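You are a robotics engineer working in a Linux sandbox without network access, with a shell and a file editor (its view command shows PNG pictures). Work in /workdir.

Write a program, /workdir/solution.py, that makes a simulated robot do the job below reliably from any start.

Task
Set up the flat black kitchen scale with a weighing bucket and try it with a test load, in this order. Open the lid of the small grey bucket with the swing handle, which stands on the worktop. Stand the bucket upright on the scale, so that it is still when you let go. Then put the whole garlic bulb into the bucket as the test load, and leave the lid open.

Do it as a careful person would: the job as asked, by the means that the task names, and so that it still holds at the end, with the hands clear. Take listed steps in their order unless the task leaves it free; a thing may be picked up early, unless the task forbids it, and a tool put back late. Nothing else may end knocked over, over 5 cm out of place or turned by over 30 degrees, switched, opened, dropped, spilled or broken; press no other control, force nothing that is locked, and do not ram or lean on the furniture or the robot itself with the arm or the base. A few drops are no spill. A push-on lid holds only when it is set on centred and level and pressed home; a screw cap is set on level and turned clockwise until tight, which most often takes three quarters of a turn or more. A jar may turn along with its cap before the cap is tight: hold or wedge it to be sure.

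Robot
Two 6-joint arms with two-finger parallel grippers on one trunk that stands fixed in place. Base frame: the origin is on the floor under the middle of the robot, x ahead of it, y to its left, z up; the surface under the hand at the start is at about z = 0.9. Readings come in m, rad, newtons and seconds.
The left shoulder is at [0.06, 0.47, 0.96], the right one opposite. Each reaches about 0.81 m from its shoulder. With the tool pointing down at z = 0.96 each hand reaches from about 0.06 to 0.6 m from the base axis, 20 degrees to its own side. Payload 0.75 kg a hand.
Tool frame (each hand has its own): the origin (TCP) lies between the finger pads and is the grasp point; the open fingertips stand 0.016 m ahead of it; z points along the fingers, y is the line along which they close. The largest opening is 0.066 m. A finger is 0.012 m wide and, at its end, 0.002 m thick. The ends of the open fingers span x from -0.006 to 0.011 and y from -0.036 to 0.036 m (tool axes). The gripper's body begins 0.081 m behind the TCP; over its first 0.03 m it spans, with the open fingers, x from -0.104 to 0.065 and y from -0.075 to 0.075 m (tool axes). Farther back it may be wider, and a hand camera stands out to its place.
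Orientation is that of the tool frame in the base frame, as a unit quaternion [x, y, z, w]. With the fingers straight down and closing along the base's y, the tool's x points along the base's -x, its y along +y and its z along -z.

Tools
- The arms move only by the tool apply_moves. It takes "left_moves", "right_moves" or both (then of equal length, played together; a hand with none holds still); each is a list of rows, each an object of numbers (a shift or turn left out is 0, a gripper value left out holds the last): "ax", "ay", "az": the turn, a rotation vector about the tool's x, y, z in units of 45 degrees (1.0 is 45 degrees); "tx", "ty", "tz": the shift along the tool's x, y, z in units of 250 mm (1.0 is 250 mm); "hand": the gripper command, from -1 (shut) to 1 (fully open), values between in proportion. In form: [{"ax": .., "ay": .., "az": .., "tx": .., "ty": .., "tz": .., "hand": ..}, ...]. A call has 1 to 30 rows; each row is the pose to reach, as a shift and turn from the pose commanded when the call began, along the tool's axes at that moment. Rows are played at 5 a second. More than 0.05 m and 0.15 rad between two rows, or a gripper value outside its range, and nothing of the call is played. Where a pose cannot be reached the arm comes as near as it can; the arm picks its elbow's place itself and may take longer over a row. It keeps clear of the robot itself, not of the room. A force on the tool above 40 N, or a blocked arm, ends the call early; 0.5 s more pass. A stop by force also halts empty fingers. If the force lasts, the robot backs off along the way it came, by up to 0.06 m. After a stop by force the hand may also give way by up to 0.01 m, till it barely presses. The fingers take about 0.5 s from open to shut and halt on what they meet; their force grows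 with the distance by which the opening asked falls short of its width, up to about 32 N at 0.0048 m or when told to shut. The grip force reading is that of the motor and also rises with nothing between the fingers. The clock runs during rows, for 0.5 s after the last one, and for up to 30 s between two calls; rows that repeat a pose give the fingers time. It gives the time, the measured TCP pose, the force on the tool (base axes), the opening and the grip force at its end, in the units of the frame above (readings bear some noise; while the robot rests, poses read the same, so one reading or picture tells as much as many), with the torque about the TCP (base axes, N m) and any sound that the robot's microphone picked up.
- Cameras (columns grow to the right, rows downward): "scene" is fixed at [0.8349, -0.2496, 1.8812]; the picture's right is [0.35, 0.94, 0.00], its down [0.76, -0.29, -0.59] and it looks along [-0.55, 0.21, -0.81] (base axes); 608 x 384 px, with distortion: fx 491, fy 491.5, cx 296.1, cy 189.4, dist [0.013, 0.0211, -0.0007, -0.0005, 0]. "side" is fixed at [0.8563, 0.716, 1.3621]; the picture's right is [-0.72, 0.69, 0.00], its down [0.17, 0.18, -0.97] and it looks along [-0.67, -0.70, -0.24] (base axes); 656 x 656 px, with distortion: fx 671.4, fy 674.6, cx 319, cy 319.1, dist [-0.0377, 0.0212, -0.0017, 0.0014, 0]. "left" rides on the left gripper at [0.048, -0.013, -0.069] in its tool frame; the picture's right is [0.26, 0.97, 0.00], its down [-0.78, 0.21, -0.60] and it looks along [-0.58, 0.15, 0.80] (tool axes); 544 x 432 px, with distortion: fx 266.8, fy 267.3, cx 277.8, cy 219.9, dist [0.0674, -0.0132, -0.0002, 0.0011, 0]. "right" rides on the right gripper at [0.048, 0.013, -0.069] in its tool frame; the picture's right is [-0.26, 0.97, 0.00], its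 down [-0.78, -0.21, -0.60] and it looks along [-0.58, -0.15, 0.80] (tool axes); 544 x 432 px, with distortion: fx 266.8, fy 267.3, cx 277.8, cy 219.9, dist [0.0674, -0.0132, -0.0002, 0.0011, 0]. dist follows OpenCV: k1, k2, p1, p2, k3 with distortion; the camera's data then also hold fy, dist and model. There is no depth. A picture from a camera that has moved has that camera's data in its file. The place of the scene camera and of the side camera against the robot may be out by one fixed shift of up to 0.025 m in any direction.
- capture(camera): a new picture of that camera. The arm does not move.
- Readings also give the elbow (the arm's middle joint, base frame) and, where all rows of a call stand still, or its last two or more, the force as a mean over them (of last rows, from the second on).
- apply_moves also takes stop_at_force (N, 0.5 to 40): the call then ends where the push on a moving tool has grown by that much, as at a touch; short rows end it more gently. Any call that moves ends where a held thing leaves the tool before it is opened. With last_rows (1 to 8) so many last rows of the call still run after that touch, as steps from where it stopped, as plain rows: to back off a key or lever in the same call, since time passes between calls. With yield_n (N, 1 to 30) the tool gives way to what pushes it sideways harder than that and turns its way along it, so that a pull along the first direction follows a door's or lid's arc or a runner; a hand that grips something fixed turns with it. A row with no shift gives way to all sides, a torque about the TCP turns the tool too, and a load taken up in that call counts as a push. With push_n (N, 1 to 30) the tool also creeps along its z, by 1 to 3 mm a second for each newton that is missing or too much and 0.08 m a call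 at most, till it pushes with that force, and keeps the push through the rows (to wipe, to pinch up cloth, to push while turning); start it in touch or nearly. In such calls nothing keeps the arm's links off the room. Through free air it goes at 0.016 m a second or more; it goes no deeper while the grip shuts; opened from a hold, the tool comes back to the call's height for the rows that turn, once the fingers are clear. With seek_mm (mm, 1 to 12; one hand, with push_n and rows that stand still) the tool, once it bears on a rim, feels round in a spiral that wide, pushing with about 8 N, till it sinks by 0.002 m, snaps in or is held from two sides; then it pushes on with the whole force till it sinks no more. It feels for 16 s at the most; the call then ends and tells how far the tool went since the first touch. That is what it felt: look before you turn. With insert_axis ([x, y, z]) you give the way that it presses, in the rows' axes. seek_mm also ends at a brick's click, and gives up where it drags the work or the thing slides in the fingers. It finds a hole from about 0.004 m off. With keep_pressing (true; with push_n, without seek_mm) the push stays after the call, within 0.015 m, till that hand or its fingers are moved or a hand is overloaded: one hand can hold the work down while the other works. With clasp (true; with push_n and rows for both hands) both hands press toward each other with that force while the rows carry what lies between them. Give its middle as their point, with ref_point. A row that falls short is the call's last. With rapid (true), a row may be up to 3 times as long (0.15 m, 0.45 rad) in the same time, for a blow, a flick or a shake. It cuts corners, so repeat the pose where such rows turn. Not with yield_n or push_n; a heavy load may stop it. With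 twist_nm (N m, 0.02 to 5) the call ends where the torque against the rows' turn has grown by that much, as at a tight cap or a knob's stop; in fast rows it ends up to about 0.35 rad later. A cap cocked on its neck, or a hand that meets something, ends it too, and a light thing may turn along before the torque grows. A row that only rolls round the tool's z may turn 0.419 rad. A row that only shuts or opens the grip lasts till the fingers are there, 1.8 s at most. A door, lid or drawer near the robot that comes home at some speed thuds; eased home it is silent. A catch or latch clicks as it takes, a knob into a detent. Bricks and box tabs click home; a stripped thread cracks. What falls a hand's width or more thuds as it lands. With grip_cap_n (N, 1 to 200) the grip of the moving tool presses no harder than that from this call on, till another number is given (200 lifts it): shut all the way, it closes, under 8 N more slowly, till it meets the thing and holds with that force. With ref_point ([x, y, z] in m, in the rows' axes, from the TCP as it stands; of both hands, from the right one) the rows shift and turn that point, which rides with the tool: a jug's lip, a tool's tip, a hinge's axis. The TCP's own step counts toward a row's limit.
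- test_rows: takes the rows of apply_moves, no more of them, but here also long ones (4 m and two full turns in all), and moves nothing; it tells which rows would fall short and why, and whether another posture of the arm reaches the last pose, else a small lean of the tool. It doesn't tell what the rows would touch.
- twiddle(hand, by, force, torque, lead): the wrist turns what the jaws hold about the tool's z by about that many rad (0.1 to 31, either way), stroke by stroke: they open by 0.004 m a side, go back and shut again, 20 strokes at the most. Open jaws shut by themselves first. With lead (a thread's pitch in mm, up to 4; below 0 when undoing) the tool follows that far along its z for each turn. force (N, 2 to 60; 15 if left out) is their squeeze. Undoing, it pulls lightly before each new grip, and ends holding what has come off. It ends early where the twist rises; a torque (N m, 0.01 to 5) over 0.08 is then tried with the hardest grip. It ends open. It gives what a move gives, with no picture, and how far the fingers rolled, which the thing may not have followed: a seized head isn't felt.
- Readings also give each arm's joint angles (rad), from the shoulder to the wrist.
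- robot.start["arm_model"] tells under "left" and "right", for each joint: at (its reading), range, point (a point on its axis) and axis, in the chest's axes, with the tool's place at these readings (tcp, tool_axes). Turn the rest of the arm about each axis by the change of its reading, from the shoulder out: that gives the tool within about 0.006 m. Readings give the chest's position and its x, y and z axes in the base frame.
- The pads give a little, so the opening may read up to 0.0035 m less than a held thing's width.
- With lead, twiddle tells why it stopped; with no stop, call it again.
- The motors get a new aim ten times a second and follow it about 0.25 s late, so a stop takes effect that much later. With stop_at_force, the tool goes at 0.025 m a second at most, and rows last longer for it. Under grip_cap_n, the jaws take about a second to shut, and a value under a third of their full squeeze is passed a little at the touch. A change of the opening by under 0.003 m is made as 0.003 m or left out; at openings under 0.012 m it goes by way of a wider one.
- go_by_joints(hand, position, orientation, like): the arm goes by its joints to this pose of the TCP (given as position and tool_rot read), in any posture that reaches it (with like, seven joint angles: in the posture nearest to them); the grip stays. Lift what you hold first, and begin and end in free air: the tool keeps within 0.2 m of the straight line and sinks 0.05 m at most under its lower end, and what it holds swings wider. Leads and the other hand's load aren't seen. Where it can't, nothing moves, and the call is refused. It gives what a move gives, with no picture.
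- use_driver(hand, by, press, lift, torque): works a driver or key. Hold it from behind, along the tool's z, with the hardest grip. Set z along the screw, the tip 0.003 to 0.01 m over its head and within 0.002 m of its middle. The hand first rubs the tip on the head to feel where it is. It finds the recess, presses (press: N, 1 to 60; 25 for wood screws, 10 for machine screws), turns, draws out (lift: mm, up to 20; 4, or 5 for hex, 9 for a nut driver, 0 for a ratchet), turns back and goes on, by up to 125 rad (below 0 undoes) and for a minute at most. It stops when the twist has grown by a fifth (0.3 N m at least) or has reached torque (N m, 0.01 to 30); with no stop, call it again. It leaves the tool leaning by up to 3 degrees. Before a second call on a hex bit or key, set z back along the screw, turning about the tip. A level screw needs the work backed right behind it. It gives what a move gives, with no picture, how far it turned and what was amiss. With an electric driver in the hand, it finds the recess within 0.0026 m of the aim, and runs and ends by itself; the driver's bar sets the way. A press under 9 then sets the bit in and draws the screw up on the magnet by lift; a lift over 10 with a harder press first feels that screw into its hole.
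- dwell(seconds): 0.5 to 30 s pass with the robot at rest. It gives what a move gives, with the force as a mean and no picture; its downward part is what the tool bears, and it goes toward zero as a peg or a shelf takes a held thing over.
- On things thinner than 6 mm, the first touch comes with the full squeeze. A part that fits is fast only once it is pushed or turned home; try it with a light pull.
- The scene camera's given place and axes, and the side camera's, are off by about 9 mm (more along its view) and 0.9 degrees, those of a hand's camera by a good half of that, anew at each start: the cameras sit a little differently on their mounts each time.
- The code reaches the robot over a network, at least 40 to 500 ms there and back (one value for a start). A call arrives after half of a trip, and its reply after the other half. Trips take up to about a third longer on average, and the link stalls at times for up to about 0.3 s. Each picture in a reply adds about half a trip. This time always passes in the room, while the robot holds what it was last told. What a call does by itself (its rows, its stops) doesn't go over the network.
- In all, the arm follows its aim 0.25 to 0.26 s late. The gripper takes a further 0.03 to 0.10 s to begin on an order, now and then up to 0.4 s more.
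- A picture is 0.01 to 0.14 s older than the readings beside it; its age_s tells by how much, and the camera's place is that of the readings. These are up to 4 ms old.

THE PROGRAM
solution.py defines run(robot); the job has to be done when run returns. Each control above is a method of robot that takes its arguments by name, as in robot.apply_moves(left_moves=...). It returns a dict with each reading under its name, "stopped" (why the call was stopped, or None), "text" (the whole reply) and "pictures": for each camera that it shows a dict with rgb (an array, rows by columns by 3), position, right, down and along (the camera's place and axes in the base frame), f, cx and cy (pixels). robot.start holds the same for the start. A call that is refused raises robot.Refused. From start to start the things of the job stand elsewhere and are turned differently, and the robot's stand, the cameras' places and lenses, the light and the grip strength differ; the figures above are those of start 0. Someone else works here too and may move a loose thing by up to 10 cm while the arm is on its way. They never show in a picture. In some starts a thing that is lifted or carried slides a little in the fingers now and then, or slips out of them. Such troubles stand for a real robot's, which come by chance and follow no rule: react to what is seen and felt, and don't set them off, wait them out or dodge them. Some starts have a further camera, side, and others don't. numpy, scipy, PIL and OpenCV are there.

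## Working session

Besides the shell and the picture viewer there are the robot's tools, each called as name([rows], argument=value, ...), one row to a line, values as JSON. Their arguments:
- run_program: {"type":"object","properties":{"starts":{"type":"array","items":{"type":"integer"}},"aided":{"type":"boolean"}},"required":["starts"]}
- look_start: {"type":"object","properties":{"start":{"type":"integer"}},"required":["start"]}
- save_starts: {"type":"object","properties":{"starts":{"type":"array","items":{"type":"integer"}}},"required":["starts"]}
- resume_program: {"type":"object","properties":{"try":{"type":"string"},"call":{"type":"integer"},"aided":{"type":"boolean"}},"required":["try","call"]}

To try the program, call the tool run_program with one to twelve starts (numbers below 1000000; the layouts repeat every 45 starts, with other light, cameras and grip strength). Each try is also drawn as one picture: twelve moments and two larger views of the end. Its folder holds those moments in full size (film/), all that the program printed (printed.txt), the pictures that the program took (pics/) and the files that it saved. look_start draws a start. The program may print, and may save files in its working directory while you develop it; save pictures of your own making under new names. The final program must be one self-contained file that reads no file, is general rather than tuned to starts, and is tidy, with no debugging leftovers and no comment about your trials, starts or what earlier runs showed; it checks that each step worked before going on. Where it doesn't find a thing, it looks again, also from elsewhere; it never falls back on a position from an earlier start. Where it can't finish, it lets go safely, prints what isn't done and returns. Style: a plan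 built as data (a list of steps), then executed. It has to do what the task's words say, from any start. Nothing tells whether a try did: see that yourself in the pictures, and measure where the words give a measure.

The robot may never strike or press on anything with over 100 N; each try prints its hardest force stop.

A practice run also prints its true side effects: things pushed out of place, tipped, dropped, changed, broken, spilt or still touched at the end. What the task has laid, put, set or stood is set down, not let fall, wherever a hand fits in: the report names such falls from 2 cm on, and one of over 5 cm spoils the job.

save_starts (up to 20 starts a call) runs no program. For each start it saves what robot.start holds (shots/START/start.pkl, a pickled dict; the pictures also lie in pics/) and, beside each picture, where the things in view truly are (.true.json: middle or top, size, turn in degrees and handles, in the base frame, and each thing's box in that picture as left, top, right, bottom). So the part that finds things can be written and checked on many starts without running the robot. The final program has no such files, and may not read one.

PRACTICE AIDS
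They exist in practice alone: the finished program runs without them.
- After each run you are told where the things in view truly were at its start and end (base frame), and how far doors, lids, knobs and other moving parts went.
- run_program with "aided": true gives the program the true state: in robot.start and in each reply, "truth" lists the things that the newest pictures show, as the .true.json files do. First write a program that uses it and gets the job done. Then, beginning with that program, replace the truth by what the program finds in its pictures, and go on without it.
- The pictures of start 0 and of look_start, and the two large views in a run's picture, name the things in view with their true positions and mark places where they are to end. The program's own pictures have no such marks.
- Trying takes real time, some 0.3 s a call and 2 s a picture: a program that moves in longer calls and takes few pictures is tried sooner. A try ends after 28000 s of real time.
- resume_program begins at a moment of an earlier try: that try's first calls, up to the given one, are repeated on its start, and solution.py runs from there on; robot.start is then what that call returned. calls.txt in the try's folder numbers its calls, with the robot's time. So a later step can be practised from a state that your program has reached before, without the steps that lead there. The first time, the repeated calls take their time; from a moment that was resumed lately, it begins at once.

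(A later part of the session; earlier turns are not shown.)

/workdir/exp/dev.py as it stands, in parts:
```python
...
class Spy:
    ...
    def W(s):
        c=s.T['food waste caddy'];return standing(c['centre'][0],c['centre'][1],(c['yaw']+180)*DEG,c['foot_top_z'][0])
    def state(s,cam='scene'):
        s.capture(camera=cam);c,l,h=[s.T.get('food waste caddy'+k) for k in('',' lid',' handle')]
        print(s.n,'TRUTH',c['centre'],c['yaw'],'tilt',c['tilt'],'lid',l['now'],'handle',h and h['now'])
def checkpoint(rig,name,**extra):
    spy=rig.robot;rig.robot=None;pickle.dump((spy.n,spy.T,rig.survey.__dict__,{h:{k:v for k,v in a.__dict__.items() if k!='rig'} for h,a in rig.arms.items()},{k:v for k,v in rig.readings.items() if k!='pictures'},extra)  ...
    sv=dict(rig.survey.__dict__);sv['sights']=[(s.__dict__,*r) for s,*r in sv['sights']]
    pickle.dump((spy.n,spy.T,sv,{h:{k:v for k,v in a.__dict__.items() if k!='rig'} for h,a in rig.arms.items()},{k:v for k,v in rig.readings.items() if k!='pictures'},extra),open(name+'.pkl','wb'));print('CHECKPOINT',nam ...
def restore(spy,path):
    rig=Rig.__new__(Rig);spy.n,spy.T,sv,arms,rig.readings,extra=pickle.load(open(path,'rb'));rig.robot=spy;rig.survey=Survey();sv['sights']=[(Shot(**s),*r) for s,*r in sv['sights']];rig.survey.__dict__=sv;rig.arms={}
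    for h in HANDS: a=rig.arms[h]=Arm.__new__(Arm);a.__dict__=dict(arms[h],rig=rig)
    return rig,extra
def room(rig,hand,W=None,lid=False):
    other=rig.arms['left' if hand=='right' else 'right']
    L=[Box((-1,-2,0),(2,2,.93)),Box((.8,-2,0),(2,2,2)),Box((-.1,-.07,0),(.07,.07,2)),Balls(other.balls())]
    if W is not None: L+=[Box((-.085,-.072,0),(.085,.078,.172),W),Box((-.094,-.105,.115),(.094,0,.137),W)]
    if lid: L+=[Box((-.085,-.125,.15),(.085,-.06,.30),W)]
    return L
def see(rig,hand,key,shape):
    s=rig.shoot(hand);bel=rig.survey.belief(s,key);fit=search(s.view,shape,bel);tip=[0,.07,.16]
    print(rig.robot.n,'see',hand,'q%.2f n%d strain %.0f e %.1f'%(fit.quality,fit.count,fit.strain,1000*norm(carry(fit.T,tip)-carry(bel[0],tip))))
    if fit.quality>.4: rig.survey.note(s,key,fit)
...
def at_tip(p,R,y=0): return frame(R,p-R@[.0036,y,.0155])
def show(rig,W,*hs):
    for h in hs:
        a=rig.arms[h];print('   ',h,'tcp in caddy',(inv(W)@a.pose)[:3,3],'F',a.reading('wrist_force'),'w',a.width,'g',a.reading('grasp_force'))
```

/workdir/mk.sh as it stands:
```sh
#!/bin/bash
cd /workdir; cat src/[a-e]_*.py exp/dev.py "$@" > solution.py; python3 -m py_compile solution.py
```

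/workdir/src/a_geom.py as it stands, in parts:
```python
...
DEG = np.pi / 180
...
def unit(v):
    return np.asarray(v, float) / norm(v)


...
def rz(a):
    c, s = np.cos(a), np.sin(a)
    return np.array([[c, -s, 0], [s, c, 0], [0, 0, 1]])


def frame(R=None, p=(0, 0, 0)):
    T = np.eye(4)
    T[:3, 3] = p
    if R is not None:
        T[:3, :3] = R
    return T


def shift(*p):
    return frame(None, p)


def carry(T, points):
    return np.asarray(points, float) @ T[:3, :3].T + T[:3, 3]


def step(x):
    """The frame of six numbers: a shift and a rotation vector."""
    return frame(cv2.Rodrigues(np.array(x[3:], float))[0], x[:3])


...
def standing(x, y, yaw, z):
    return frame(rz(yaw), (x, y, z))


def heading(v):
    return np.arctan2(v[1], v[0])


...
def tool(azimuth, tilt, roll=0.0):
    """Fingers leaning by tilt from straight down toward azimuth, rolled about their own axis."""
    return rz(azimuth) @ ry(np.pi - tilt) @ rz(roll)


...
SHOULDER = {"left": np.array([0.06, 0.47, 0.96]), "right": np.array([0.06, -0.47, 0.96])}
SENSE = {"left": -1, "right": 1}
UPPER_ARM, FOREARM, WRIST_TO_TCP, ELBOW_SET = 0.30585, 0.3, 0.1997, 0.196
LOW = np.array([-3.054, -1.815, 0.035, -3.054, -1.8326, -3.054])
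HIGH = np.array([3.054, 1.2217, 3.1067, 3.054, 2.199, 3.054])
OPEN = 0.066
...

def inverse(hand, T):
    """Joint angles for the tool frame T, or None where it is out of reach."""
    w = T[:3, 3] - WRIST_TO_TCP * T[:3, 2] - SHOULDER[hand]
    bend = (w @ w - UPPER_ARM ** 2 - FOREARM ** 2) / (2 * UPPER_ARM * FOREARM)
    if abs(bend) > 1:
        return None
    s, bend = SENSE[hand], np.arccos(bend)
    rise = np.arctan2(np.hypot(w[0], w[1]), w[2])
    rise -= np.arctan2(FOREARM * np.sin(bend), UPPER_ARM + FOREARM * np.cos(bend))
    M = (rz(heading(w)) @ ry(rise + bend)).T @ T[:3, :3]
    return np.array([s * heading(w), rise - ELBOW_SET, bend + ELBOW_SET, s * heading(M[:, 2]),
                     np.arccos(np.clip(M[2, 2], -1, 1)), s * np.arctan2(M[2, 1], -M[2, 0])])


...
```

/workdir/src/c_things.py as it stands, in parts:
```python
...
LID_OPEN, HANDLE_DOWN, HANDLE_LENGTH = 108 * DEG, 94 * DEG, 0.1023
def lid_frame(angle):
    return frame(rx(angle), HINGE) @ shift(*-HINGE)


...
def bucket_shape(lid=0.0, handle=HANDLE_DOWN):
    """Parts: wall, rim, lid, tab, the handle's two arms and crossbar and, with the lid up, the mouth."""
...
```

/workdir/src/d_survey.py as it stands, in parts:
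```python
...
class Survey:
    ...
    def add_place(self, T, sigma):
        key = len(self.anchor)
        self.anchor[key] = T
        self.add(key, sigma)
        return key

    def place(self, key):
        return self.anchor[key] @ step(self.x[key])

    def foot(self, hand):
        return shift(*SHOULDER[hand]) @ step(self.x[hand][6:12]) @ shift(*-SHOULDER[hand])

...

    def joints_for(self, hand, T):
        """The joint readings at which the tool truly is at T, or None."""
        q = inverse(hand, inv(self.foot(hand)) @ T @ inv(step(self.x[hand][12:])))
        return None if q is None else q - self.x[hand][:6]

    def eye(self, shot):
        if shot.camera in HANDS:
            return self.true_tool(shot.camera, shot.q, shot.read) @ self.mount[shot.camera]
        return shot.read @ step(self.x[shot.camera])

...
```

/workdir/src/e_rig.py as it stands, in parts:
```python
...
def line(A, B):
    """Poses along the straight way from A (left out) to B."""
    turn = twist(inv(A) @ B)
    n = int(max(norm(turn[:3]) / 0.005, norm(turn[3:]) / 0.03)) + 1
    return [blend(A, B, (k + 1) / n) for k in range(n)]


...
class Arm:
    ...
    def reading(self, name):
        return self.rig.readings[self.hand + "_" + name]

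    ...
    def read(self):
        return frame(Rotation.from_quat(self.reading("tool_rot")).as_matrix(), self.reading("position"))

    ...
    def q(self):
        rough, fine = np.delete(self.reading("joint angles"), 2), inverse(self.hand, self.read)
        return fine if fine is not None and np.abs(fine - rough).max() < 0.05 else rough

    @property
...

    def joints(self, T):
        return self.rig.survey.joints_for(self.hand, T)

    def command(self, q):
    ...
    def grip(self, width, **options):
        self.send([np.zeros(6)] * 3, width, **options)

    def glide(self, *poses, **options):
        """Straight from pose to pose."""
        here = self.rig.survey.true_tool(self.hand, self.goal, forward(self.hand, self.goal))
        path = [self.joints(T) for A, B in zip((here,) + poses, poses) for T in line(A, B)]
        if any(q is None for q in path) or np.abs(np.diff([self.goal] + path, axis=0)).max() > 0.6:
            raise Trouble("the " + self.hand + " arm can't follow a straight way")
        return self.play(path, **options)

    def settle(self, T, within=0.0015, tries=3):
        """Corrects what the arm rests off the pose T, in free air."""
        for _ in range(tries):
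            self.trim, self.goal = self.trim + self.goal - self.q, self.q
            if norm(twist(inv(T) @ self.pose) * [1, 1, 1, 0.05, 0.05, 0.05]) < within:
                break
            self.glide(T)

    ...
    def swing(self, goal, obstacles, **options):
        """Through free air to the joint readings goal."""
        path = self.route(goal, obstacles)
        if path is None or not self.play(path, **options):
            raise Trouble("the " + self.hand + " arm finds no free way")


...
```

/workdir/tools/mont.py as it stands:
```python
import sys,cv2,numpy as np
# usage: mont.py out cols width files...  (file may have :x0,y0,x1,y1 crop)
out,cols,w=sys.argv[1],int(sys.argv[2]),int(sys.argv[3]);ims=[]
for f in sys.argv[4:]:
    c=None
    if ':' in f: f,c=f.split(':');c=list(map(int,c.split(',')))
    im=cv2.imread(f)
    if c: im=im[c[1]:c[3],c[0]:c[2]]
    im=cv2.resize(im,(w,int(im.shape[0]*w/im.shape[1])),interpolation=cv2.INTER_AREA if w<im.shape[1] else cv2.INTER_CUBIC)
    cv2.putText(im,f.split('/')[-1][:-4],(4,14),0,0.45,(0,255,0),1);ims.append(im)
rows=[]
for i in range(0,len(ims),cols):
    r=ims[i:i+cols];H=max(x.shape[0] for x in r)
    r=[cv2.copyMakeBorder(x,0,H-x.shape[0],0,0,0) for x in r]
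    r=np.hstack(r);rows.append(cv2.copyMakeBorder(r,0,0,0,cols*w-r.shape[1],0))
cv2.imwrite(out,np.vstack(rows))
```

View /workdir/view/a.png

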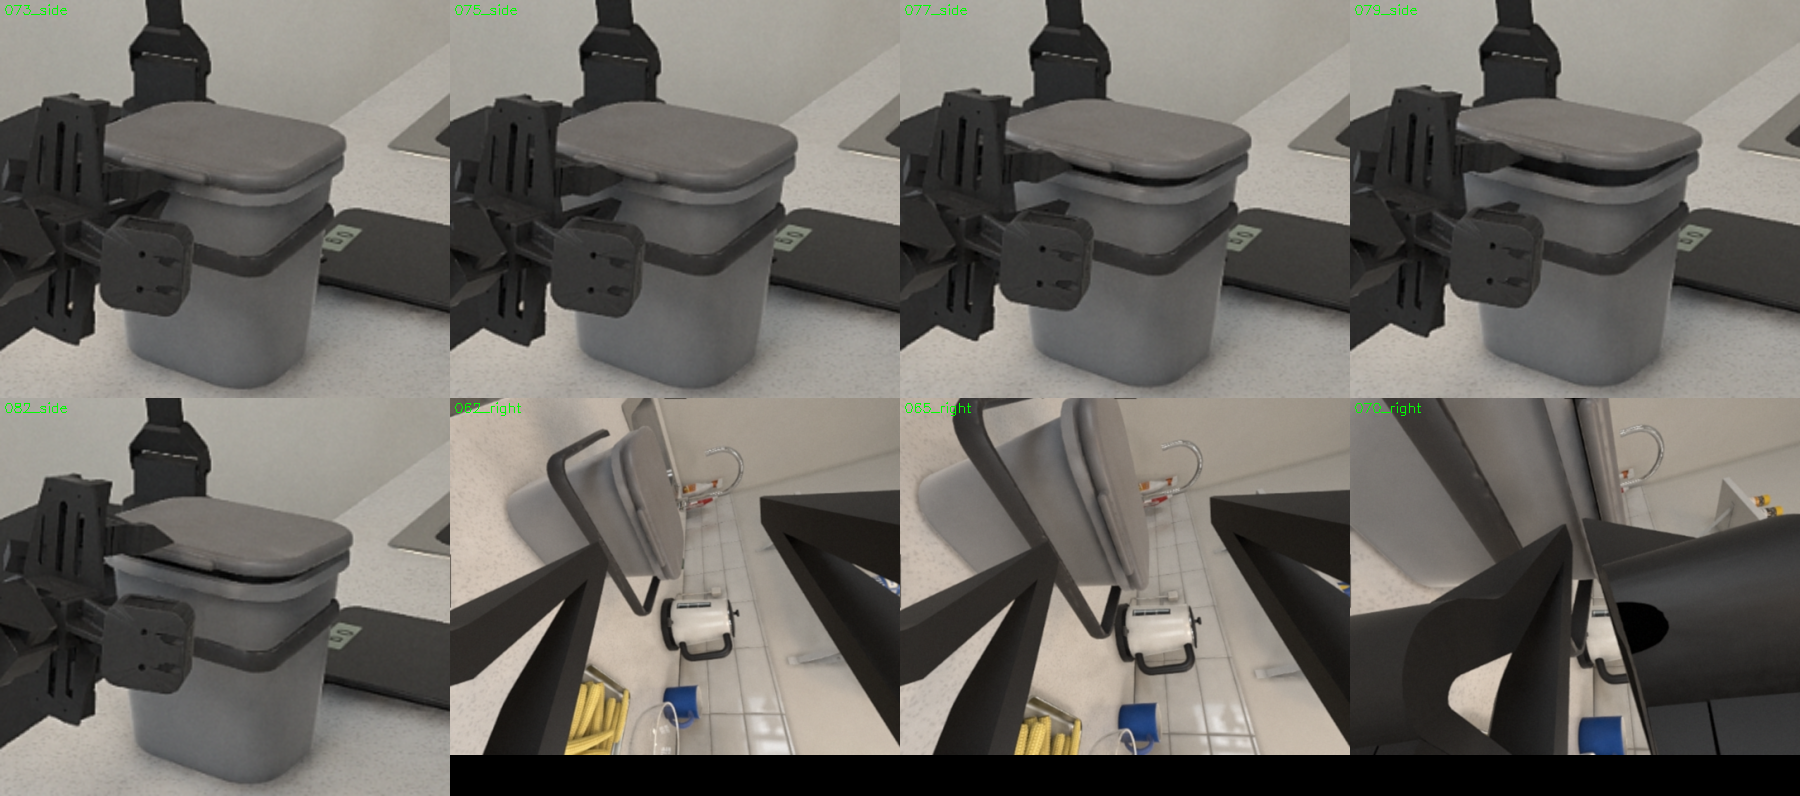

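resume_program(try="runs/012_start6", call=60, aided=true)

```text
start 6: the program ran to its end; ended at 88 s after 22 calls; force stops 0; side effects: none; picture: runs/013_start6/film.png
truly, at the start (base frame, m): food waste caddy lid middle [0.385, -0.059, 1.065], turned to -0.0 degrees (shut 0.0, open 108.0); food waste caddy middle [0.385, -0.058, 0.979], turned 1.0 degrees; kitchen scale pan top [0.512, 0.155, 0.918], turned -90.0 degrees; garlic bulb middle [0.525, 0.395, 0.926], turned 40.0 degrees; dish brush middle [0.378, -0.5, 0.92], turned -90.0 degrees; green bean middle [0.536, -0.407, 0.908], turned 88.0 degrees; green bean middle [0.561, -0.423, 0.924], turned -152.0 degrees; green bean middle [0.556, -0.382, 0.929], turned 22.0 degrees; green bean middle [0.547, -0.413, 0.908], turned -92.0 degrees; green bean middle [0.573, -0.451, 0.92], turned 18.0 degrees; green bean middle [0.573, -0.443, 0.921], turned 16.0 degrees; green bean middle [0.579, -0.399, 0.933], turned 24.0 degrees; green bean middle [0.58, -0.432, 0.93], turned -139.0 degrees; green bean middle [0.565, -0.407, 0.915], turned 126.0 degrees; green bean middle [0.581, -0.433, 0.922], turned 12.0 degrees; green bean middle [0.56, -0.404, 0.908], turned 97.0 degrees
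truly, at the end (base frame, m): food waste caddy lid middle [0.396, -0.023, 1.069], turned to 2.6 degrees (shut 0.0, open 108.0); food waste caddy middle [0.396, -0.022, 0.979], turned -7.0 degrees; kitchen scale pan top [0.512, 0.155, 0.918], turned -90.0 degrees; garlic bulb middle [0.525, 0.395, 0.926], turned 40.0 degrees; food waste caddy handle middle [0.388, -0.096, 1.025], turned to 94.0 degrees (shut -94.0, open 94.0); baby corn middle [0.554, -0.258, 0.917], turned -84.0 degrees; baby corn middle [0.541, -0.261, 0.911], turned -85.0 degrees; baby corn middle [0.567, -0.244, 0.91], turned -62.0 degrees; baby corn middle [0.57, -0.278, 0.925], turned 19.0 degrees; baby corn middle [0.578, -0.294, 0.922], turned 12.0 degrees; baby corn middle [0.594, -0.247, 0.911], turned -64.0 degrees; baby corn middle [0.587, -0.26, 0.915], turned 115.0 degrees; short steel tray middle [0.595, -0.255, 0.91], turned -90.0 degrees; baby corn middle [0.619, -0.258, 0.912], turned -88.0 degrees; green bean middle [0.556, -0.382, 0.929], turned 22.0 degrees; green bean middle [0.594, -0.363, 0.929], turned 7.0 degrees
truly, parts that move: food waste caddy lid turns from 0 (shut) to 108 (open) degrees: -0 at the start, -0 to 80 on the way, 2.6 at the end; food waste caddy handle turns from -94 (shut) to 94 (open) degrees: 94 at the start, 94 to 94 on the way, 94 at the end; top kitchen unit drawer slides from 0 (shut) to 643 (open) mm: 0 at the start, 0 to 0 on the way, 0 at the end
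    right tcp in caddy [-0.0032  0.0888  0.152 ] F [-9.9, -3.0, -2.8] w 0.0144 g 0.0

    right tcp in caddy [-0.0023  0.0892  0.1557] F [1.5, -1.3, -9.4] w 0.0243 g 0.0

    right tcp in caddy [-0.0028  0.0889  0.158 ] F [1.1, -1.0, -9.2] w 0.03 g 0.1

64 TRUTH [0.391, -0.054, 0.979] -5.0 tilt 0 lid 4.9 handle 94.0
66 TRUTH [0.392, -0.049, 0.979] -5.0 tilt 0 lid 4.4 handle 94.0
    right tcp in caddy [-0.0017  0.0493  0.1883] F [-12.6, -9.3, -2.4] w 0.0042 g 0.0
68 TRUTH [0.395, -0.024, 0.979] -7.0 tilt 0 lid 12.7 handle 94.0
    right tcp in caddy [-0.0016  0.0375  0.2094] F [0.8, -1.1, -9.9] w 0.0042 g 0.0
70 TRUTH [0.396, -0.021, 0.979] -7.0 tilt 0 lid 21.7 handle 94.0
    right tcp in caddy [-0.0014  0.0212  0.2348] F [-6.4, -7.3, -6.7] w 0.0042 g 0.1
72 TRUTH [0.396, -0.021, 0.979] -7.0 tilt 0 lid 34.3 handle 94.0
    right tcp in caddy [-0.0014  0.      0.2515] F [-12.3, -11.1, -5.2] w 0.0046 g 0.2
74 TRUTH [0.396, -0.021, 0.979] -7.0 tilt 0 lid 45.9 handle 94.0
    right tcp in caddy [-0.0009 -0.0263  0.2621] F [-12.3, -11.8, -4.7] w 0.0046 g 0.1
76 TRUTH [0.396, -0.021, 0.979] -7.0 tilt 0 lid 58.3 handle 94.0
    right tcp in caddy [-0.0017 -0.0534  0.2653] F [-11.6, -11.9, -5.3] w 0.0046 g 0.1
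78 TRUTH [0.396, -0.021, 0.979] -7.0 tilt 0 lid 71.0 handle 94.0
    right tcp in caddy [-0.0019 -0.0709  0.2646] F [-11.6, -13.1, -4.1] w 0.0046 g 0.1
80 TRUTH [0.396, -0.021, 0.979] -7.0 tilt 0 lid 80.0 handle 94.0
82 TRUTH [0.396, -0.022, 0.979] -7.0 tilt 0 lid 2.6 handle 94.0
CHECKPOINT cp4 call 82
```

```bash
cd /workdir; cat > exp/x5.py <<'EOF'
def run(robot):
    spy=Spy(robot);rig,X=restore(spy,'/workdir/runs/012_start6/cp3.pkl');key,Rh,side,T=X['key'],X['Rh'],X['side'],X['T']
    L,R=rig.arms['left'],rig.arms['right'];W=rig.survey.place(key);P=lambda *v:carry(W,v)
    for w in (.017,.02,.023,.026,.029):
        R.glide(shift(0,0,max(0,(w-.018)/2))@T,grip=w,rest=2);show(rig,W,'right');spy.state('right')
    R.grip(.006);R.glide(at_tip(P(0,.12,.165),Rh));spy.state('side')
    key=rig.survey.add_place(W,[.01,.01,.0005,.002,.002,.05]);B=bucket_shape(2.6*DEG,-HANDLE_DOWN)
    R.glide(at_tip(P(0,.15,.19),Rh)@shift(.05,0,0),rest=1,grip=OPEN);see(rig,'right',key,B);W=rig.survey.place(key)
    Rl=tool(heading(-W[:3,1])-5*DEG,78*DEG,90*DEG)
    T=at_tip(P(0,.09,.159),Rl);R.glide(T,grip=0);R.settle(T);R.glide(at_tip(P(0,.072,.159),Rl),pace=.01);spy.state('side')
    R.glide(at_tip(P(0,.07,.176),Rl),at_tip(P(0,.05,.19),Rl),pace=.01);spy.state('side')
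    R.glide(*[at_tip(carry(W@lid_frame(a*DEG),[0,.04,.16]),Rl) for a in range(25,104,6)],pace=.02);spy.state('side')
    R.glide(at_tip(P(0,.08,.29),Rl));spy.state('side')
    checkpoint(rig,'cp4',key=key)
    R.glide(at_tip(P(0,.12,.29),tool(heading(-W[:3,1]),50*DEG,90*DEG))@shift(.06,0,0),grip=OPEN,rest=1);spy.state('right')
EOF
./mk.sh exp/x5.py
```

```text
(no output)
```

resume_program(try="runs/012_start6", call=60, aided=true)

```text
start 6: the program ran to its end; ended at 95 s after 27 calls; force stops 0; side effects: none; picture: runs/014_start6/film.png
truly, at the start (base frame, m): food waste caddy lid middle [0.385, -0.059, 1.065], turned to -0.0 degrees (shut 0.0, open 108.0); food waste caddy middle [0.385, -0.058, 0.979], turned 1.0 degrees; kitchen scale pan top [0.512, 0.155, 0.918], turned -90.0 degrees; garlic bulb middle [0.525, 0.395, 0.926], turned 40.0 degrees; dish brush middle [0.378, -0.5, 0.92], turned -90.0 degrees; green bean middle [0.536, -0.407, 0.908], turned 88.0 degrees; green bean middle [0.561, -0.423, 0.924], turned -152.0 degrees; green bean middle [0.556, -0.382, 0.929], turned 22.0 degrees; green bean middle [0.547, -0.413, 0.908], turned -92.0 degrees; green bean middle [0.573, -0.451, 0.92], turned 18.0 degrees; green bean middle [0.573, -0.443, 0.921], turned 16.0 degrees; green bean middle [0.579, -0.399, 0.933], turned 24.0 degrees; green bean middle [0.58, -0.432, 0.93], turned -139.0 degrees; green bean middle [0.565, -0.407, 0.915], turned 126.0 degrees; green bean middle [0.581, -0.433, 0.922], turned 12.0 degrees; green bean middle [0.56, -0.404, 0.908], turned 97.0 degrees
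truly, at the end (base frame, m): food waste caddy lid middle [0.402, 0.015, 1.069], turned to 2.6 degrees (shut 0.0, open 108.0); food waste caddy middle [0.402, 0.016, 0.979], turned -10.0 degrees; kitchen scale pan top [0.512, 0.155, 0.918], turned -90.0 degrees; garlic bulb middle [0.525, 0.395, 0.926], turned 40.0 degrees; food waste caddy handle middle [0.39, -0.058, 1.025], turned to 94.0 degrees (shut -94.0, open 94.0); baby corn middle [0.541, -0.261, 0.911], turned -85.0 degrees; baby corn middle [0.554, -0.258, 0.917], turned -84.0 degrees; baby corn middle [0.57, -0.278, 0.925], turned 19.0 degrees; baby corn middle [0.567, -0.244, 0.91], turned -62.0 degrees; baby corn middle [0.578, -0.294, 0.922], turned 12.0 degrees; baby corn middle [0.594, -0.247, 0.911], turned -64.0 degrees; baby corn middle [0.587, -0.26, 0.915], turned 115.0 degrees; short steel tray middle [0.595, -0.255, 0.91], turned -90.0 degrees; green bean middle [0.556, -0.382, 0.929], turned 22.0 degrees; baby corn middle [0.619, -0.258, 0.912], turned -88.0 degrees; kitchen scale middle [0.494, 0.155, 0.909], turned -90.0 degrees
truly, parts that move: food waste caddy lid turns from 0 (shut) to 108 (open) degrees: -0 at the start, -0 to 64.1 on the way, 2.6 at the end; food waste caddy handle turns from -94 (shut) to 94 (open) degrees: 94 at the start, 94 to 94 on the way, 94 at the end; top kitchen unit drawer slides from 0 (shut) to 643 (open) mm: 0 at the start, 0 to 0 on the way, 0 at the end
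    right tcp in caddy [-0.0035  0.0887  0.152 ] F [-7.8, -5.9, 0.0] w 0.0144 g 0.0
62 TRUTH [0.39, -0.059, 0.979] -5.0 tilt 0 lid 0.1 handle 94.0
    right tcp in caddy [-0.0043  0.0882  0.1536] F [-4.6, -3.8, -2.8] w 0.0201 g 0.0
64 TRUTH [0.391, -0.058, 0.979] -5.0 tilt 0 lid 2.6 handle 94.0
    right tcp in caddy [-0.0045  0.0882  0.1546] F [3.2, -0.7, -7.3] w 0.0224 g 0.1
66 TRUTH [0.391, -0.057, 0.979] -5.0 tilt 0 lid 3.0 handle 94.0
    right tcp in caddy [-0.0036  0.0882  0.1564] F [5.8, -1.2, -2.2] w 0.0262 g 0.0
68 TRUTH [0.391, -0.057, 0.979] -6.0 tilt 0 lid 4.4 handle 94.0
    right tcp in caddy [-0.0035  0.0879  0.158 ] F [5.0, 0.2, -9.2] w 0.0293 g 0.0
70 TRUTH [0.391, -0.057, 0.979] -6.0 tilt 0 lid 5.5 handle 94.0
73 TRUTH [0.391, -0.057, 0.979] -6.0 tilt 0 lid 2.6 handle 94.0
75 see right q0.69 n352 strain 1 e 2.0
79 TRUTH [0.391, -0.057, 0.979] -6.0 tilt 0 lid 2.6 handle 94.0
81 TRUTH [0.394, -0.041, 0.979] -6.0 tilt 0 lid 12.5 handle 94.0
83 TRUTH [0.402, 0.016, 0.979] -10.0 tilt 0 lid 64.1 handle 94.0
85 TRUTH [0.402, 0.016, 0.979] -10.0 tilt 0 lid 2.6 handle 94.0
CHECKPOINT cp4 call 85
87 TRUTH [0.402, 0.016, 0.979] -10.0 tilt 0 lid 2.6 handle 94.0
```

```bash
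cd /workdir; cat > exp/x6.py <<'EOF'
def run(robot):
    spy=Spy(robot);rig,X=restore(spy,'/workdir/runs/012_start6/cp3.pkl');key,Rh,side,T=X['key'],X['Rh'],X['side'],X['T']
    L,R=rig.arms['left'],rig.arms['right'];W=rig.survey.place(key);P=lambda *v:carry(W,v)
    for w in (.017,.02,.023,.026):
        R.glide(shift(0,0,max(0,(w-.018)/2))@T,grip=w,rest=2)
    R.grip(.006);R.glide(at_tip(P(0,.12,.165),Rh))
    key=rig.survey.add_place(W,[.01,.01,.0005,.002,.002,.05]);B=bucket_shape(2.6*DEG,-HANDLE_DOWN)
    R.glide(at_tip(P(0,.15,.19),Rh)@shift(.05,0,0),rest=1,grip=OPEN);see(rig,'right',key,B);W=rig.survey.place(key)
    checkpoint(rig,'cp4',key=key,side=side)
    Rl=tool(heading(-W[:3,1])-5*DEG,80*DEG,90*DEG);low=lambda p:at_tip(p,Rl,-side*.033)
    T=low(P(0,.09,.162));R.glide(T);R.settle(T);R.glide(low(P(0,.067,.1625)),pace=.008);spy.state('side')
    arc=lambda a:low(carry(W@lid_frame(a*DEG),[0,.067-.017*min(1,a/90),.16]))
    for a0,a1 in((2,20),(20,40),(40,60),(60,80),(80,100)):
        R.glide(*[arc(a) for a in np.linspace(a0,a1,6)[1:]],pace=.008);spy.state('side')
    R.glide(low(P(0,.0,.30)));spy.state('side')
    R.glide(at_tip(P(0,.12,.29),tool(heading(-W[:3,1]),50*DEG,90*DEG))@shift(.06,0,0),grip=OPEN,rest=1);spy.state('right')
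    checkpoint(rig,'cp5',key=key,side=side)
EOF
./mk.sh exp/x6.py
```

```text
(no output)
```

resume_program(try="runs/012_start6", call=60, aided=true)

```text
start 6: the program ran to its end; ended at 102 s after 26 calls; force stops 0; side effects: none; picture: runs/015_start6/film.png
truly, at the start (base frame, m): food waste caddy lid middle [0.385, -0.059, 1.065], turned to -0.0 degrees (shut 0.0, open 108.0); food waste caddy middle [0.385, -0.058, 0.979], turned 1.0 degrees; kitchen scale pan top [0.512, 0.155, 0.918], turned -90.0 degrees; garlic bulb middle [0.525, 0.395, 0.926], turned 40.0 degrees; dish brush middle [0.378, -0.5, 0.92], turned -90.0 degrees; green bean middle [0.536, -0.407, 0.908], turned 88.0 degrees; green bean middle [0.561, -0.423, 0.924], turned -152.0 degrees; green bean middle [0.556, -0.382, 0.929], turned 22.0 degrees; green bean middle [0.547, -0.413, 0.908], turned -92.0 degrees; green bean middle [0.573, -0.451, 0.92], turned 18.0 degrees; green bean middle [0.573, -0.443, 0.921], turned 16.0 degrees; green bean middle [0.579, -0.399, 0.933], turned 24.0 degrees; green bean middle [0.58, -0.432, 0.93], turned -139.0 degrees; green bean middle [0.565, -0.407, 0.915], turned 126.0 degrees; green bean middle [0.581, -0.433, 0.922], turned 12.0 degrees; green bean middle [0.56, -0.404, 0.908], turned 97.0 degrees
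truly, at the end (base frame, m): food waste caddy lid middle [0.4, 0.04, 1.126], turned to 108.0 degrees (shut 0.0, open 108.0); food waste caddy middle [0.391, -0.057, 0.979], turned -5.0 degrees; kitchen scale pan top [0.512, 0.155, 0.918], turned -90.0 degrees; garlic bulb middle [0.525, 0.395, 0.926], turned 40.0 degrees; food waste caddy handle middle [0.385, -0.132, 1.025], turned to 94.0 degrees (shut -94.0, open 94.0); carrot end middle [0.366, -0.042, 0.91], turned -105.0 degrees; baby corn middle [0.541, -0.261, 0.911], turned -85.0 degrees; baby corn middle [0.554, -0.258, 0.917], turned -84.0 degrees; baby corn middle [0.57, -0.278, 0.925], turned 19.0 degrees; baby corn middle [0.567, -0.244, 0.91], turned -62.0 degrees; baby corn middle [0.578, -0.294, 0.922], turned 12.0 degrees; baby corn middle [0.594, -0.247, 0.911], turned -64.0 degrees; baby corn middle [0.587, -0.26, 0.915], turned 115.0 degrees; short steel tray middle [0.595, -0.255, 0.91], turned -90.0 degrees; green bean middle [0.556, -0.382, 0.929], turned 22.0 degrees; kitchen scale middle [0.494, 0.155, 0.909], turned -90.0 degrees
truly, parts that move: food waste caddy lid turns from 0 (shut) to 108 (open) degrees: -0 at the start, -0 to 108 on the way, 108 at the end; food waste caddy handle turns from -94 (shut) to 94 (open) degrees: 94 at the start, 94 to 94 on the way, 94 at the end
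68 see right q0.68 n357 strain 1 e 2.0
CHECKPOINT cp4 call 68
72 TRUTH [0.391, -0.057, 0.979] -5.0 tilt 0 lid 2.6 handle 94.0
74 TRUTH [0.391, -0.057, 0.979] -5.0 tilt 0 lid 19.1 handle 94.0
76 TRUTH [0.391, -0.057, 0.979] -5.0 tilt 0 lid 39.6 handle 94.0
78 TRUTH [0.391, -0.057, 0.979] -5.0 tilt 0 lid 60.6 handle 94.0
80 TRUTH [0.391, -0.057, 0.979] -5.0 tilt 0 lid 81.7 handle 94.0
82 TRUTH [0.391, -0.057, 0.979] -5.0 tilt 0 lid 108.0 handle 94.0
84 TRUTH [0.391, -0.057, 0.979] -5.0 tilt 0 lid 108.0 handle 94.0
86 TRUTH [0.391, -0.057, 0.979] -5.0 tilt 0 lid 108.0 handle 94.0
CHECKPOINT cp5 call 86
```

```bash
cd /workdir && ls src exp runs && cd runs/015_start6/pics && python3 /workdir/tools/mont.py /workdir/view/a.png 2 760 $(ls *_side.png | tail -1 | sed 's/$/:200,230,580,580/') $(ls *_right.png | tail -1)
```

```text
exp:
base.py
bot2.py
dev.py
e1.py
e2.py
e3.py
e4.py
e5.py
mot.py
vis.py
x1.py
x2.py
x3.py
x4.py
x5.py
x6.py

runs:
003_start6
004_start20
005_start20
006_start20
007_start6
008_start6
009_start27
009_start6
009_start9
010_start6
011_start6
012_start6
013_start6
014_start6
015_start6

src:
a_geom.py
b_vision.py
c_things.py
d_survey.py
e_rig.py
```

View /workdir/view/a.png

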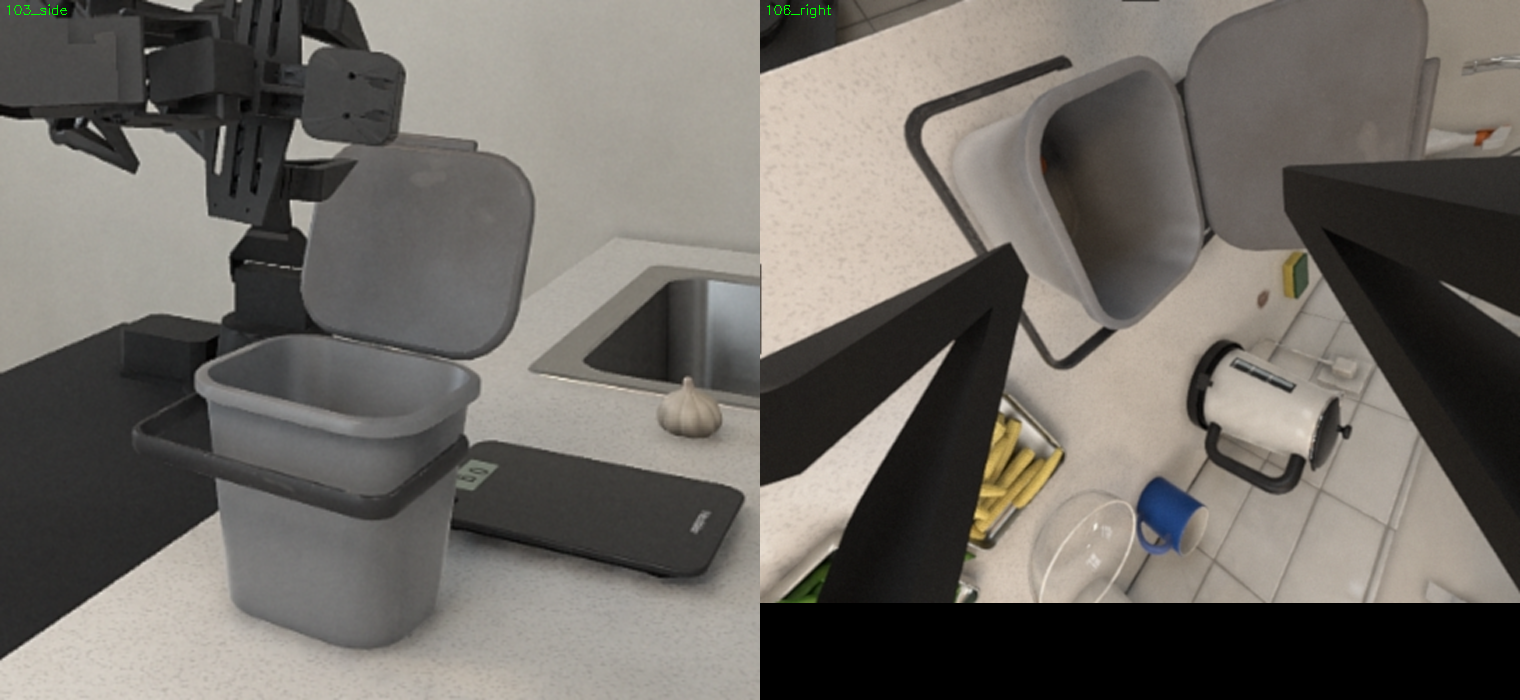

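```bash
cd /workdir && python3 - <<'EOF'
s=open('src/a_geom.py').read()
i=s.index('def inverse(hand, T):')
s=s[:i]+'''def inverse(hand, T, bent):
    """Joint angles for one or many tool frames, with the wrist bent to the side given by the sign of
    bent. Out of reach, the elbow comes out stretched."""
    R = T[..., :3, :3]
    x, y, z = np.moveaxis(T[..., :3, 3] - WRIST_TO_TCP * R[..., 2] - SHOULDER[hand], -1, 0)
    bend = (x * x + y * y + z * z - UPPER_ARM ** 2 - FOREARM ** 2) / (2 * UPPER_ARM * FOREARM)
    bend, swivel = np.arccos(np.clip(bend, -1, 1)), np.arctan2(y, x)
    rise = np.arctan2(np.hypot(x, y), z) - np.arctan2(FOREARM * np.sin(bend), UPPER_ARM + FOREARM * np.cos(bend))
    a, b, c, d = np.cos(swivel), np.sin(swivel), np.cos(rise + bend), np.sin(rise + bend)
    forearm = np.stack([a * c, b * c, -d, -b, a, 0 * a, a * d, b * d, c], -1).reshape(R.shape)
    M, s, g = forearm @ R, SENSE[hand], np.copysign(1, bent)
    return np.stack([s * swivel, rise - ELBOW_SET, bend + ELBOW_SET, s * np.arctan2(g * M[..., 1, 2], g * M[..., 0, 2]),
                     g * np.arccos(np.clip(M[..., 2, 2], -1, 1)), s * np.arctan2(g * M[..., 2, 1], -g * M[..., 2, 0])], -1)


def slack(q):
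    """How far the joints are from their limits, a stretched elbow and a straight wrist (rad)."""
    limits = np.minimum(q - LOW, HIGH - q).min(-1)
    return np.minimum(limits, np.minimum(q[..., 2] - 0.45, np.abs(q[..., 4]) - 0.1))

'''
open('src/a_geom.py','w').write(s)
s=open('src/d_survey.py').read()
s=s.replace('''    def joints_for(self, hand, T):
        """The joint readings at which the tool truly is at T, or None."""
        q = inverse(hand, inv(self.foot(hand)) @ T @ inv(step(self.x[hand][12:])))
        return None if q is None else q - self.x[hand][:6]
''','''    def joints_for(self, hand, T, bent):
        """The joint readings at which the tool truly is at T."""
        return inverse(hand, inv(self.foot(hand)) @ T @ inv(step(self.x[hand][12:])), bent) - self.x[hand][:6]
''')
open('src/d_survey.py','w').write(s)
s=open('src/e_rig.py').read()
s=s.replace('''        rough, fine = np.delete(self.reading("joint angles"), 2), inverse(self.hand, self.read)
        return fine if fine is not None and np.abs(fine - rough).max() < 0.05 else rough
''','''        rough = np.delete(self.reading("joint angles"), 2)
        fine = inverse(self.hand, self.read, rough[4])
        return fine if np.abs(fine - rough).max() < 0.05 else rough
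''')
s=s.replace('''    def joints(self, T):
        return self.rig.survey.joints_for(self.hand, T)
''','''    def joints(self, T, bent=None):
        return self.rig.survey.joints_for(self.hand, T, self.goal[4] if bent is None else bent)
''')
s=s.replace('''        path = [self.joints(T) for A, B in zip((here,) + poses, poses) for T in line(A, B)]
        if any(q is None for q in path) or np.abs(np.diff([self.goal] + path, axis=0)).max() > 0.6:''','''        path = self.joints(np.array([T for A, B in zip((here,) + poses, poses) for T in line(A, B)]))
        if slack(path).min() < -0.2 or np.abs(np.diff([self.goal, *path], axis=0)).max() > 0.6:''')
open('src/e_rig.py','w').write(s)
EOF
cat >> exp/dev.py <<'EOF'
def best_q(arm,Ts):
    C=[(slack(arm.joints(T,b)),i,b) for i,T in enumerate(Ts) for b in(1,-1)];s,i,b=max(C,key=lambda c:min(c[0],.4)-.05*np.abs(arm.joints(Ts[c[1]],c[2])-arm.goal).max());print('best',i,b,'slack %.2f'%s,arm.joints(Ts[i],b));return Ts[i],arm.joints(Ts[i],b)
EOF
cat > exp/x7.py <<'EOF'
def run(robot):
    spy=Spy(robot);rig,X=restore(spy,'/workdir/runs/015_start6/cp5.pkl');key=X['key']
    L,R=rig.arms['left'],rig.arms['right'];B=bucket_shape(LID_OPEN,-HANDLE_DOWN);see(rig,'right',key,B)
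    def test(arm,name,G,w=.035):
        nonlocal key
        W=rig.survey.place(key);print(name);pre,q=best_q(arm,[W@G@frame(rz(r))@shift(0,0,-.06) for r in(0,np.pi)])
        arm.swing(q,room(rig,arm.hand,W,True),rest=1,grip=OPEN);print('   q err',arm.q-arm.goal);see(rig,arm.hand,key,B);G=inv(W)@pre@shift(0,0,.06);W=rig.survey.place(key);T=W@G
        arm.glide(T@shift(0,0,-.03),grip=w);arm.settle(T@shift(0,0,-.03));arm.glide(T,pace=.015);arm.grip(0);show(rig,W,arm.hand);spy.state('side')
        arm.glide(shift(0,0,.035)@T,pace=.01);show(rig,W,arm.hand);spy.state('side');spy.capture(camera=arm.hand)
        arm.glide(shift(.03,0,.035)@T,shift(0,0,.035)@T,pace=.015);spy.dwell(seconds=5);spy.state('side')
        arm.glide(T,pace=.01);spy.state('side');arm.grip(w);arm.glide(T@shift(0,0,-.07),pace=.02);spy.state('side')
        key=rig.survey.add_place(spy.W(),[.004,.004,.0005,.002,.002,.03])
    test(R,'side',frame(tool(-np.pi/2,50*DEG),[.0785,-.012,.15]))
    test(R,'front',frame(tool(np.pi,50*DEG),[0,.0655,.149]))
    R.glide(shift(-.05,-.15,.08)@R.pose)
    test(L,'lid',lid_frame(LID_OPEN)@frame(np.column_stack([np.cross([0,0,1],unit([-1,-.8,0])),[0,0,1],unit([-1,-.8,0])]),[.05,.035,.1656]),.04)
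EOF
./mk.sh exp/x7.py
```

```text
(no output)
```

resume_program(try="runs/015_start6", call=86, aided=true)

```text
start 6: the program ran to its end; ended at 175 s after 58 calls; force stops 0; side effects: none; picture: runs/016_start6/film.png
truly, at the start (base frame, m): food waste caddy lid middle [0.385, -0.059, 1.065], turned to -0.0 degrees (shut 0.0, open 108.0); food waste caddy middle [0.385, -0.058, 0.979], turned 1.0 degrees; kitchen scale pan top [0.512, 0.155, 0.918], turned -90.0 degrees; garlic bulb middle [0.525, 0.395, 0.926], turned 40.0 degrees; dish brush middle [0.378, -0.5, 0.92], turned -90.0 degrees; green bean middle [0.536, -0.407, 0.908], turned 88.0 degrees; green bean middle [0.561, -0.423, 0.924], turned -152.0 degrees; green bean middle [0.556, -0.382, 0.929], turned 22.0 degrees; green bean middle [0.547, -0.413, 0.908], turned -92.0 degrees; green bean middle [0.573, -0.451, 0.92], turned 18.0 degrees; green bean middle [0.573, -0.443, 0.921], turned 16.0 degrees; green bean middle [0.579, -0.399, 0.933], turned 24.0 degrees; green bean middle [0.58, -0.432, 0.93], turned -139.0 degrees; green bean middle [0.565, -0.407, 0.915], turned 126.0 degrees; green bean middle [0.581, -0.433, 0.922], turned 12.0 degrees; green bean middle [0.56, -0.404, 0.908], turned 97.0 degrees
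truly, at the end (base frame, m): food waste caddy lid middle [0.387, 0.032, 1.126], turned to 108.0 degrees (shut 0.0, open 108.0); food waste caddy middle [0.379, -0.065, 0.979], turned -5.0 degrees; kitchen scale pan top [0.512, 0.155, 0.918], turned -90.0 degrees; garlic bulb middle [0.525, 0.395, 0.926], turned 40.0 degrees; food waste caddy handle middle [0.373, -0.14, 1.025], turned to 94.0 degrees (shut -94.0, open 94.0); kitchen scale tare button middle [0.408, 0.1, 0.919], slid to -0.0 (shut 0.0, open 0.002); corn butt middle [0.38, -0.024, 0.907], turned -64.0 degrees; carrot end middle [0.416, -0.038, 0.91], turned -101.0 degrees; corn butt middle [0.433, -0.049, 0.908], turned 91.0 degrees; kitchen scale middle [0.494, 0.155, 0.909], turned -90.0 degrees; baby corn middle [0.541, -0.261, 0.911], turned -85.0 degrees; baby corn middle [0.554, -0.258, 0.917], turned -84.0 degrees; baby corn middle [0.57, -0.278, 0.925], turned 19.0 degrees; dish brush middle [0.378, -0.5, 0.92], turned -90.0 degrees; baby corn middle [0.578, -0.294, 0.922], turned 12.0 degrees; green bean middle [0.556, -0.382, 0.929], turned 22.0 degrees
truly, parts that move: food waste caddy lid turns from 0 (shut) to 108 (open) degrees: -0 at the start, -0 to 108 on the way, 108 at the end; food waste caddy handle turns from -94 (shut) to 94 (open) degrees: 94 at the start, 94 to 94 on the way, 94 at the end; kitchen scale tare button slides from 0 (shut) to 2 (open) mm: -0 at the start, -0 to -0 on the way, -0 at the end; top kitchen unit drawer slides from 0 (shut) to 643 (open) mm: 0 at the start, 0 to 0 on the way, 0 at the end
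87 see right q0.65 n401 strain 5 e 1.1
side
best 1 1 slack 0.70 [ 0.7768 -0.097   1.8219  0.7645  0.8015  2.0839]
   q err [ 0.0057  0.0076 -0.014  -0.0187  0.0033  0.0113]
89 see right q0.64 n298 strain 3 e 2.3
    right tcp in caddy [ 0.0777 -0.0141  0.1499] F [-9.1, -9.8, -0.1] w 0.011 g 19.8
93 TRUTH [0.391, -0.055, 0.979] -4.0 tilt 0 lid 108.0 handle 94.0
    right tcp in caddy [ 0.0785 -0.0131  0.1737] F [1.4, 0.4, -13.4] w 0.0099 g 19.7
95 TRUTH [0.378, -0.052, 0.989] -1.0 tilt 11 lid 108.0 handle 94.0
99 TRUTH [0.374, -0.053, 0.992] -4.0 tilt 14 lid 108.0 handle 94.0
101 TRUTH [0.388, -0.052, 0.98] -2.0 tilt 1 lid 108.0 handle 94.0
104 TRUTH [0.388, -0.052, 0.979] -2.0 tilt 0 lid 108.0 handle 94.0
front
best 0 1 slack 0.94 [ 1.2149  0.073   1.6202 -0.8241  1.2565  1.4163]
   q err [ 0.0037 -0.0011  0.0085  0.0101  0.0025 -0.    ]
106 see right q0.68 n195 strain 4 e 2.5
    right tcp in caddy [-0.0006  0.0637  0.1525] F [-1.3, 2.8, 7.8] w 0.0099 g 20.0
113 TRUTH [0.388, -0.051, 0.979] -2.0 tilt 0 lid 108.0 handle 94.0
    right tcp in caddy [0.001  0.0647 0.1767] F [2.2, -0.1, -13.3] w 0.0095 g 19.9
115 TRUTH [0.385, -0.072, 0.99] -2.0 tilt 15 lid 108.0 handle 94.0
119 TRUTH [0.385, -0.084, 0.993] 2.0 tilt 22 lid 108.0 handle 94.0
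121 TRUTH [0.388, -0.057, 0.982] -2.0 tilt 4 lid 108.0 handle 94.0
124 TRUTH [0.388, -0.064, 0.979] -2.0 tilt 0 lid 108.0 handle 94.0
lid
best 0 1 slack 0.88 [ 1.3487  0.0558  1.3293 -0.7955  1.2777  1.4664]
   q err [ 0.0062 -0.0072  0.0062  0.0035 -0.0029 -0.0064]
127 see left q0.59 n159 strain 1 e 2.2
    left tcp in caddy [ 0.0509 -0.1086  0.2571] F [-0.1, -6.4, 10.7] w 0.0118 g 19.8
133 TRUTH [0.388, -0.064, 0.979] -2.0 tilt 0 lid 108.0 handle 94.0
    left tcp in caddy [ 0.0512 -0.1084  0.2833] F [-5.4, 17.8, -16.5] w 0.0122 g 19.8
135 TRUTH [0.37, -0.047, 0.992] -4.0 tilt 7 lid 108.0 handle 94.0
139 TRUTH [0.368, -0.048, 0.989] -5.0 tilt 8 lid 108.0 handle 94.0
141 TRUTH [0.38, -0.065, 0.981] -4.0 tilt 2 lid 108.0 handle 94.0
144 TRUTH [0.379, -0.065, 0.979] -5.0 tilt 0 lid 108.0 handle 94.0
```

```bash
cd /workdir && cat > exp/x8.py <<'EOF'
def run(robot):
    spy=Spy(robot);rig,X=restore(spy,'/workdir/runs/015_start6/cp5.pkl');key=X['key']
    L,R=rig.arms['left'],rig.arms['right'];B=bucket_shape(LID_OPEN,-HANDLE_DOWN);see(rig,'right',key,B)
    R.glide(shift(-.05,-.1,.0)@R.pose,rest=1);see(rig,'right',key,B);spy.capture(camera='right')
    d=unit([-1,-1,0]);G=lid_frame(LID_OPEN)@frame(np.column_stack([np.cross([0,0,1],d),[0,0,1],d]),[.0,.045,.1656]);arm=L;w=.04
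    W=rig.survey.place(key);pre,q=best_q(arm,[W@G@frame(rz(r))@shift(0,0,-.1) for r in(0,np.pi)])
    arm.swing(q,room(rig,arm.hand,W,True),rest=1,grip=OPEN);see(rig,arm.hand,key,B);G=inv(W)@pre@shift(0,0,.1);W=rig.survey.place(key);T=W@G
    arm.glide(T@shift(0,0,-.07),grip=w);arm.settle(T@shift(0,0,-.07));arm.glide(T,pace=.015);arm.grip(0);show(rig,W,arm.hand);spy.state('side')
    T=shift(0,0,.045)@T;arm.glide(T,pace=.01);show(rig,W,arm.hand);spy.state('side');arm.settle(T);spy.state('right');spy.capture(camera='left')
    pan=spy.T['kitchen scale pan']['top'];F=standing(pan[0],pan[1],145*DEG,.918)
    arm.glide(shift(0,0,.03)@F@G,pace=.015);spy.state('side');arm.glide(F@G,pace=.006);show(rig,F,'left');spy.state('side');arm.glide(shift(0,0,-.008)@F@G,pace=.006);show(rig,F,'left');spy.state('side')
    arm.trim*=0;arm.grip(.02);arm.grip(w);spy.state('side');arm.glide(F@G@shift(0,0,-.1),pace=.02,grip=OPEN);spy.state('side')
    W=spy.W();g=np.array(spy.T['garlic bulb']['centre']);az=heading(g-SHOULDER['left'])
    checkpoint(rig,'cp6',key=key)
    T=frame(tool(az,30*DEG),[g[0],g[1],.925]);arm.swing(arm.joints(T@shift(0,0,-.09),1),room(rig,'left',W,True),rest=1);spy.capture(camera='left')
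    arm.glide(T@shift(0,0,-.05));arm.settle(T@shift(0,0,-.05));spy.capture(camera='left');arm.glide(T,pace=.01);arm.grip(0,grip_cap_n=10);show(rig,np.eye(4),'left');spy.capture(camera='left')
    arm.glide(shift(0,0,.22)@T);show(rig,np.eye(4),'left');spy.capture(camera='left');print(spy.T['garlic bulb'])
    az=heading(W[:3,3]-SHOULDER['left']);T=frame(tool(az,50*DEG),carry(W,[0,0,.16]));arm.glide(shift(0,0,.06)@T);arm.glide(T,pace=.01);spy.state('side');print(spy.T['garlic bulb']);spy.capture(camera='left')
    arm.grip(OPEN);print([l for l in rig.readings['text'].split('\n') if 'left_' not in l and 'right_' not in l]);arm.glide(shift(0,0,.1)@T);spy.state('scene')
EOF
./mk.sh exp/x8.py
```

```text
(no output)
```

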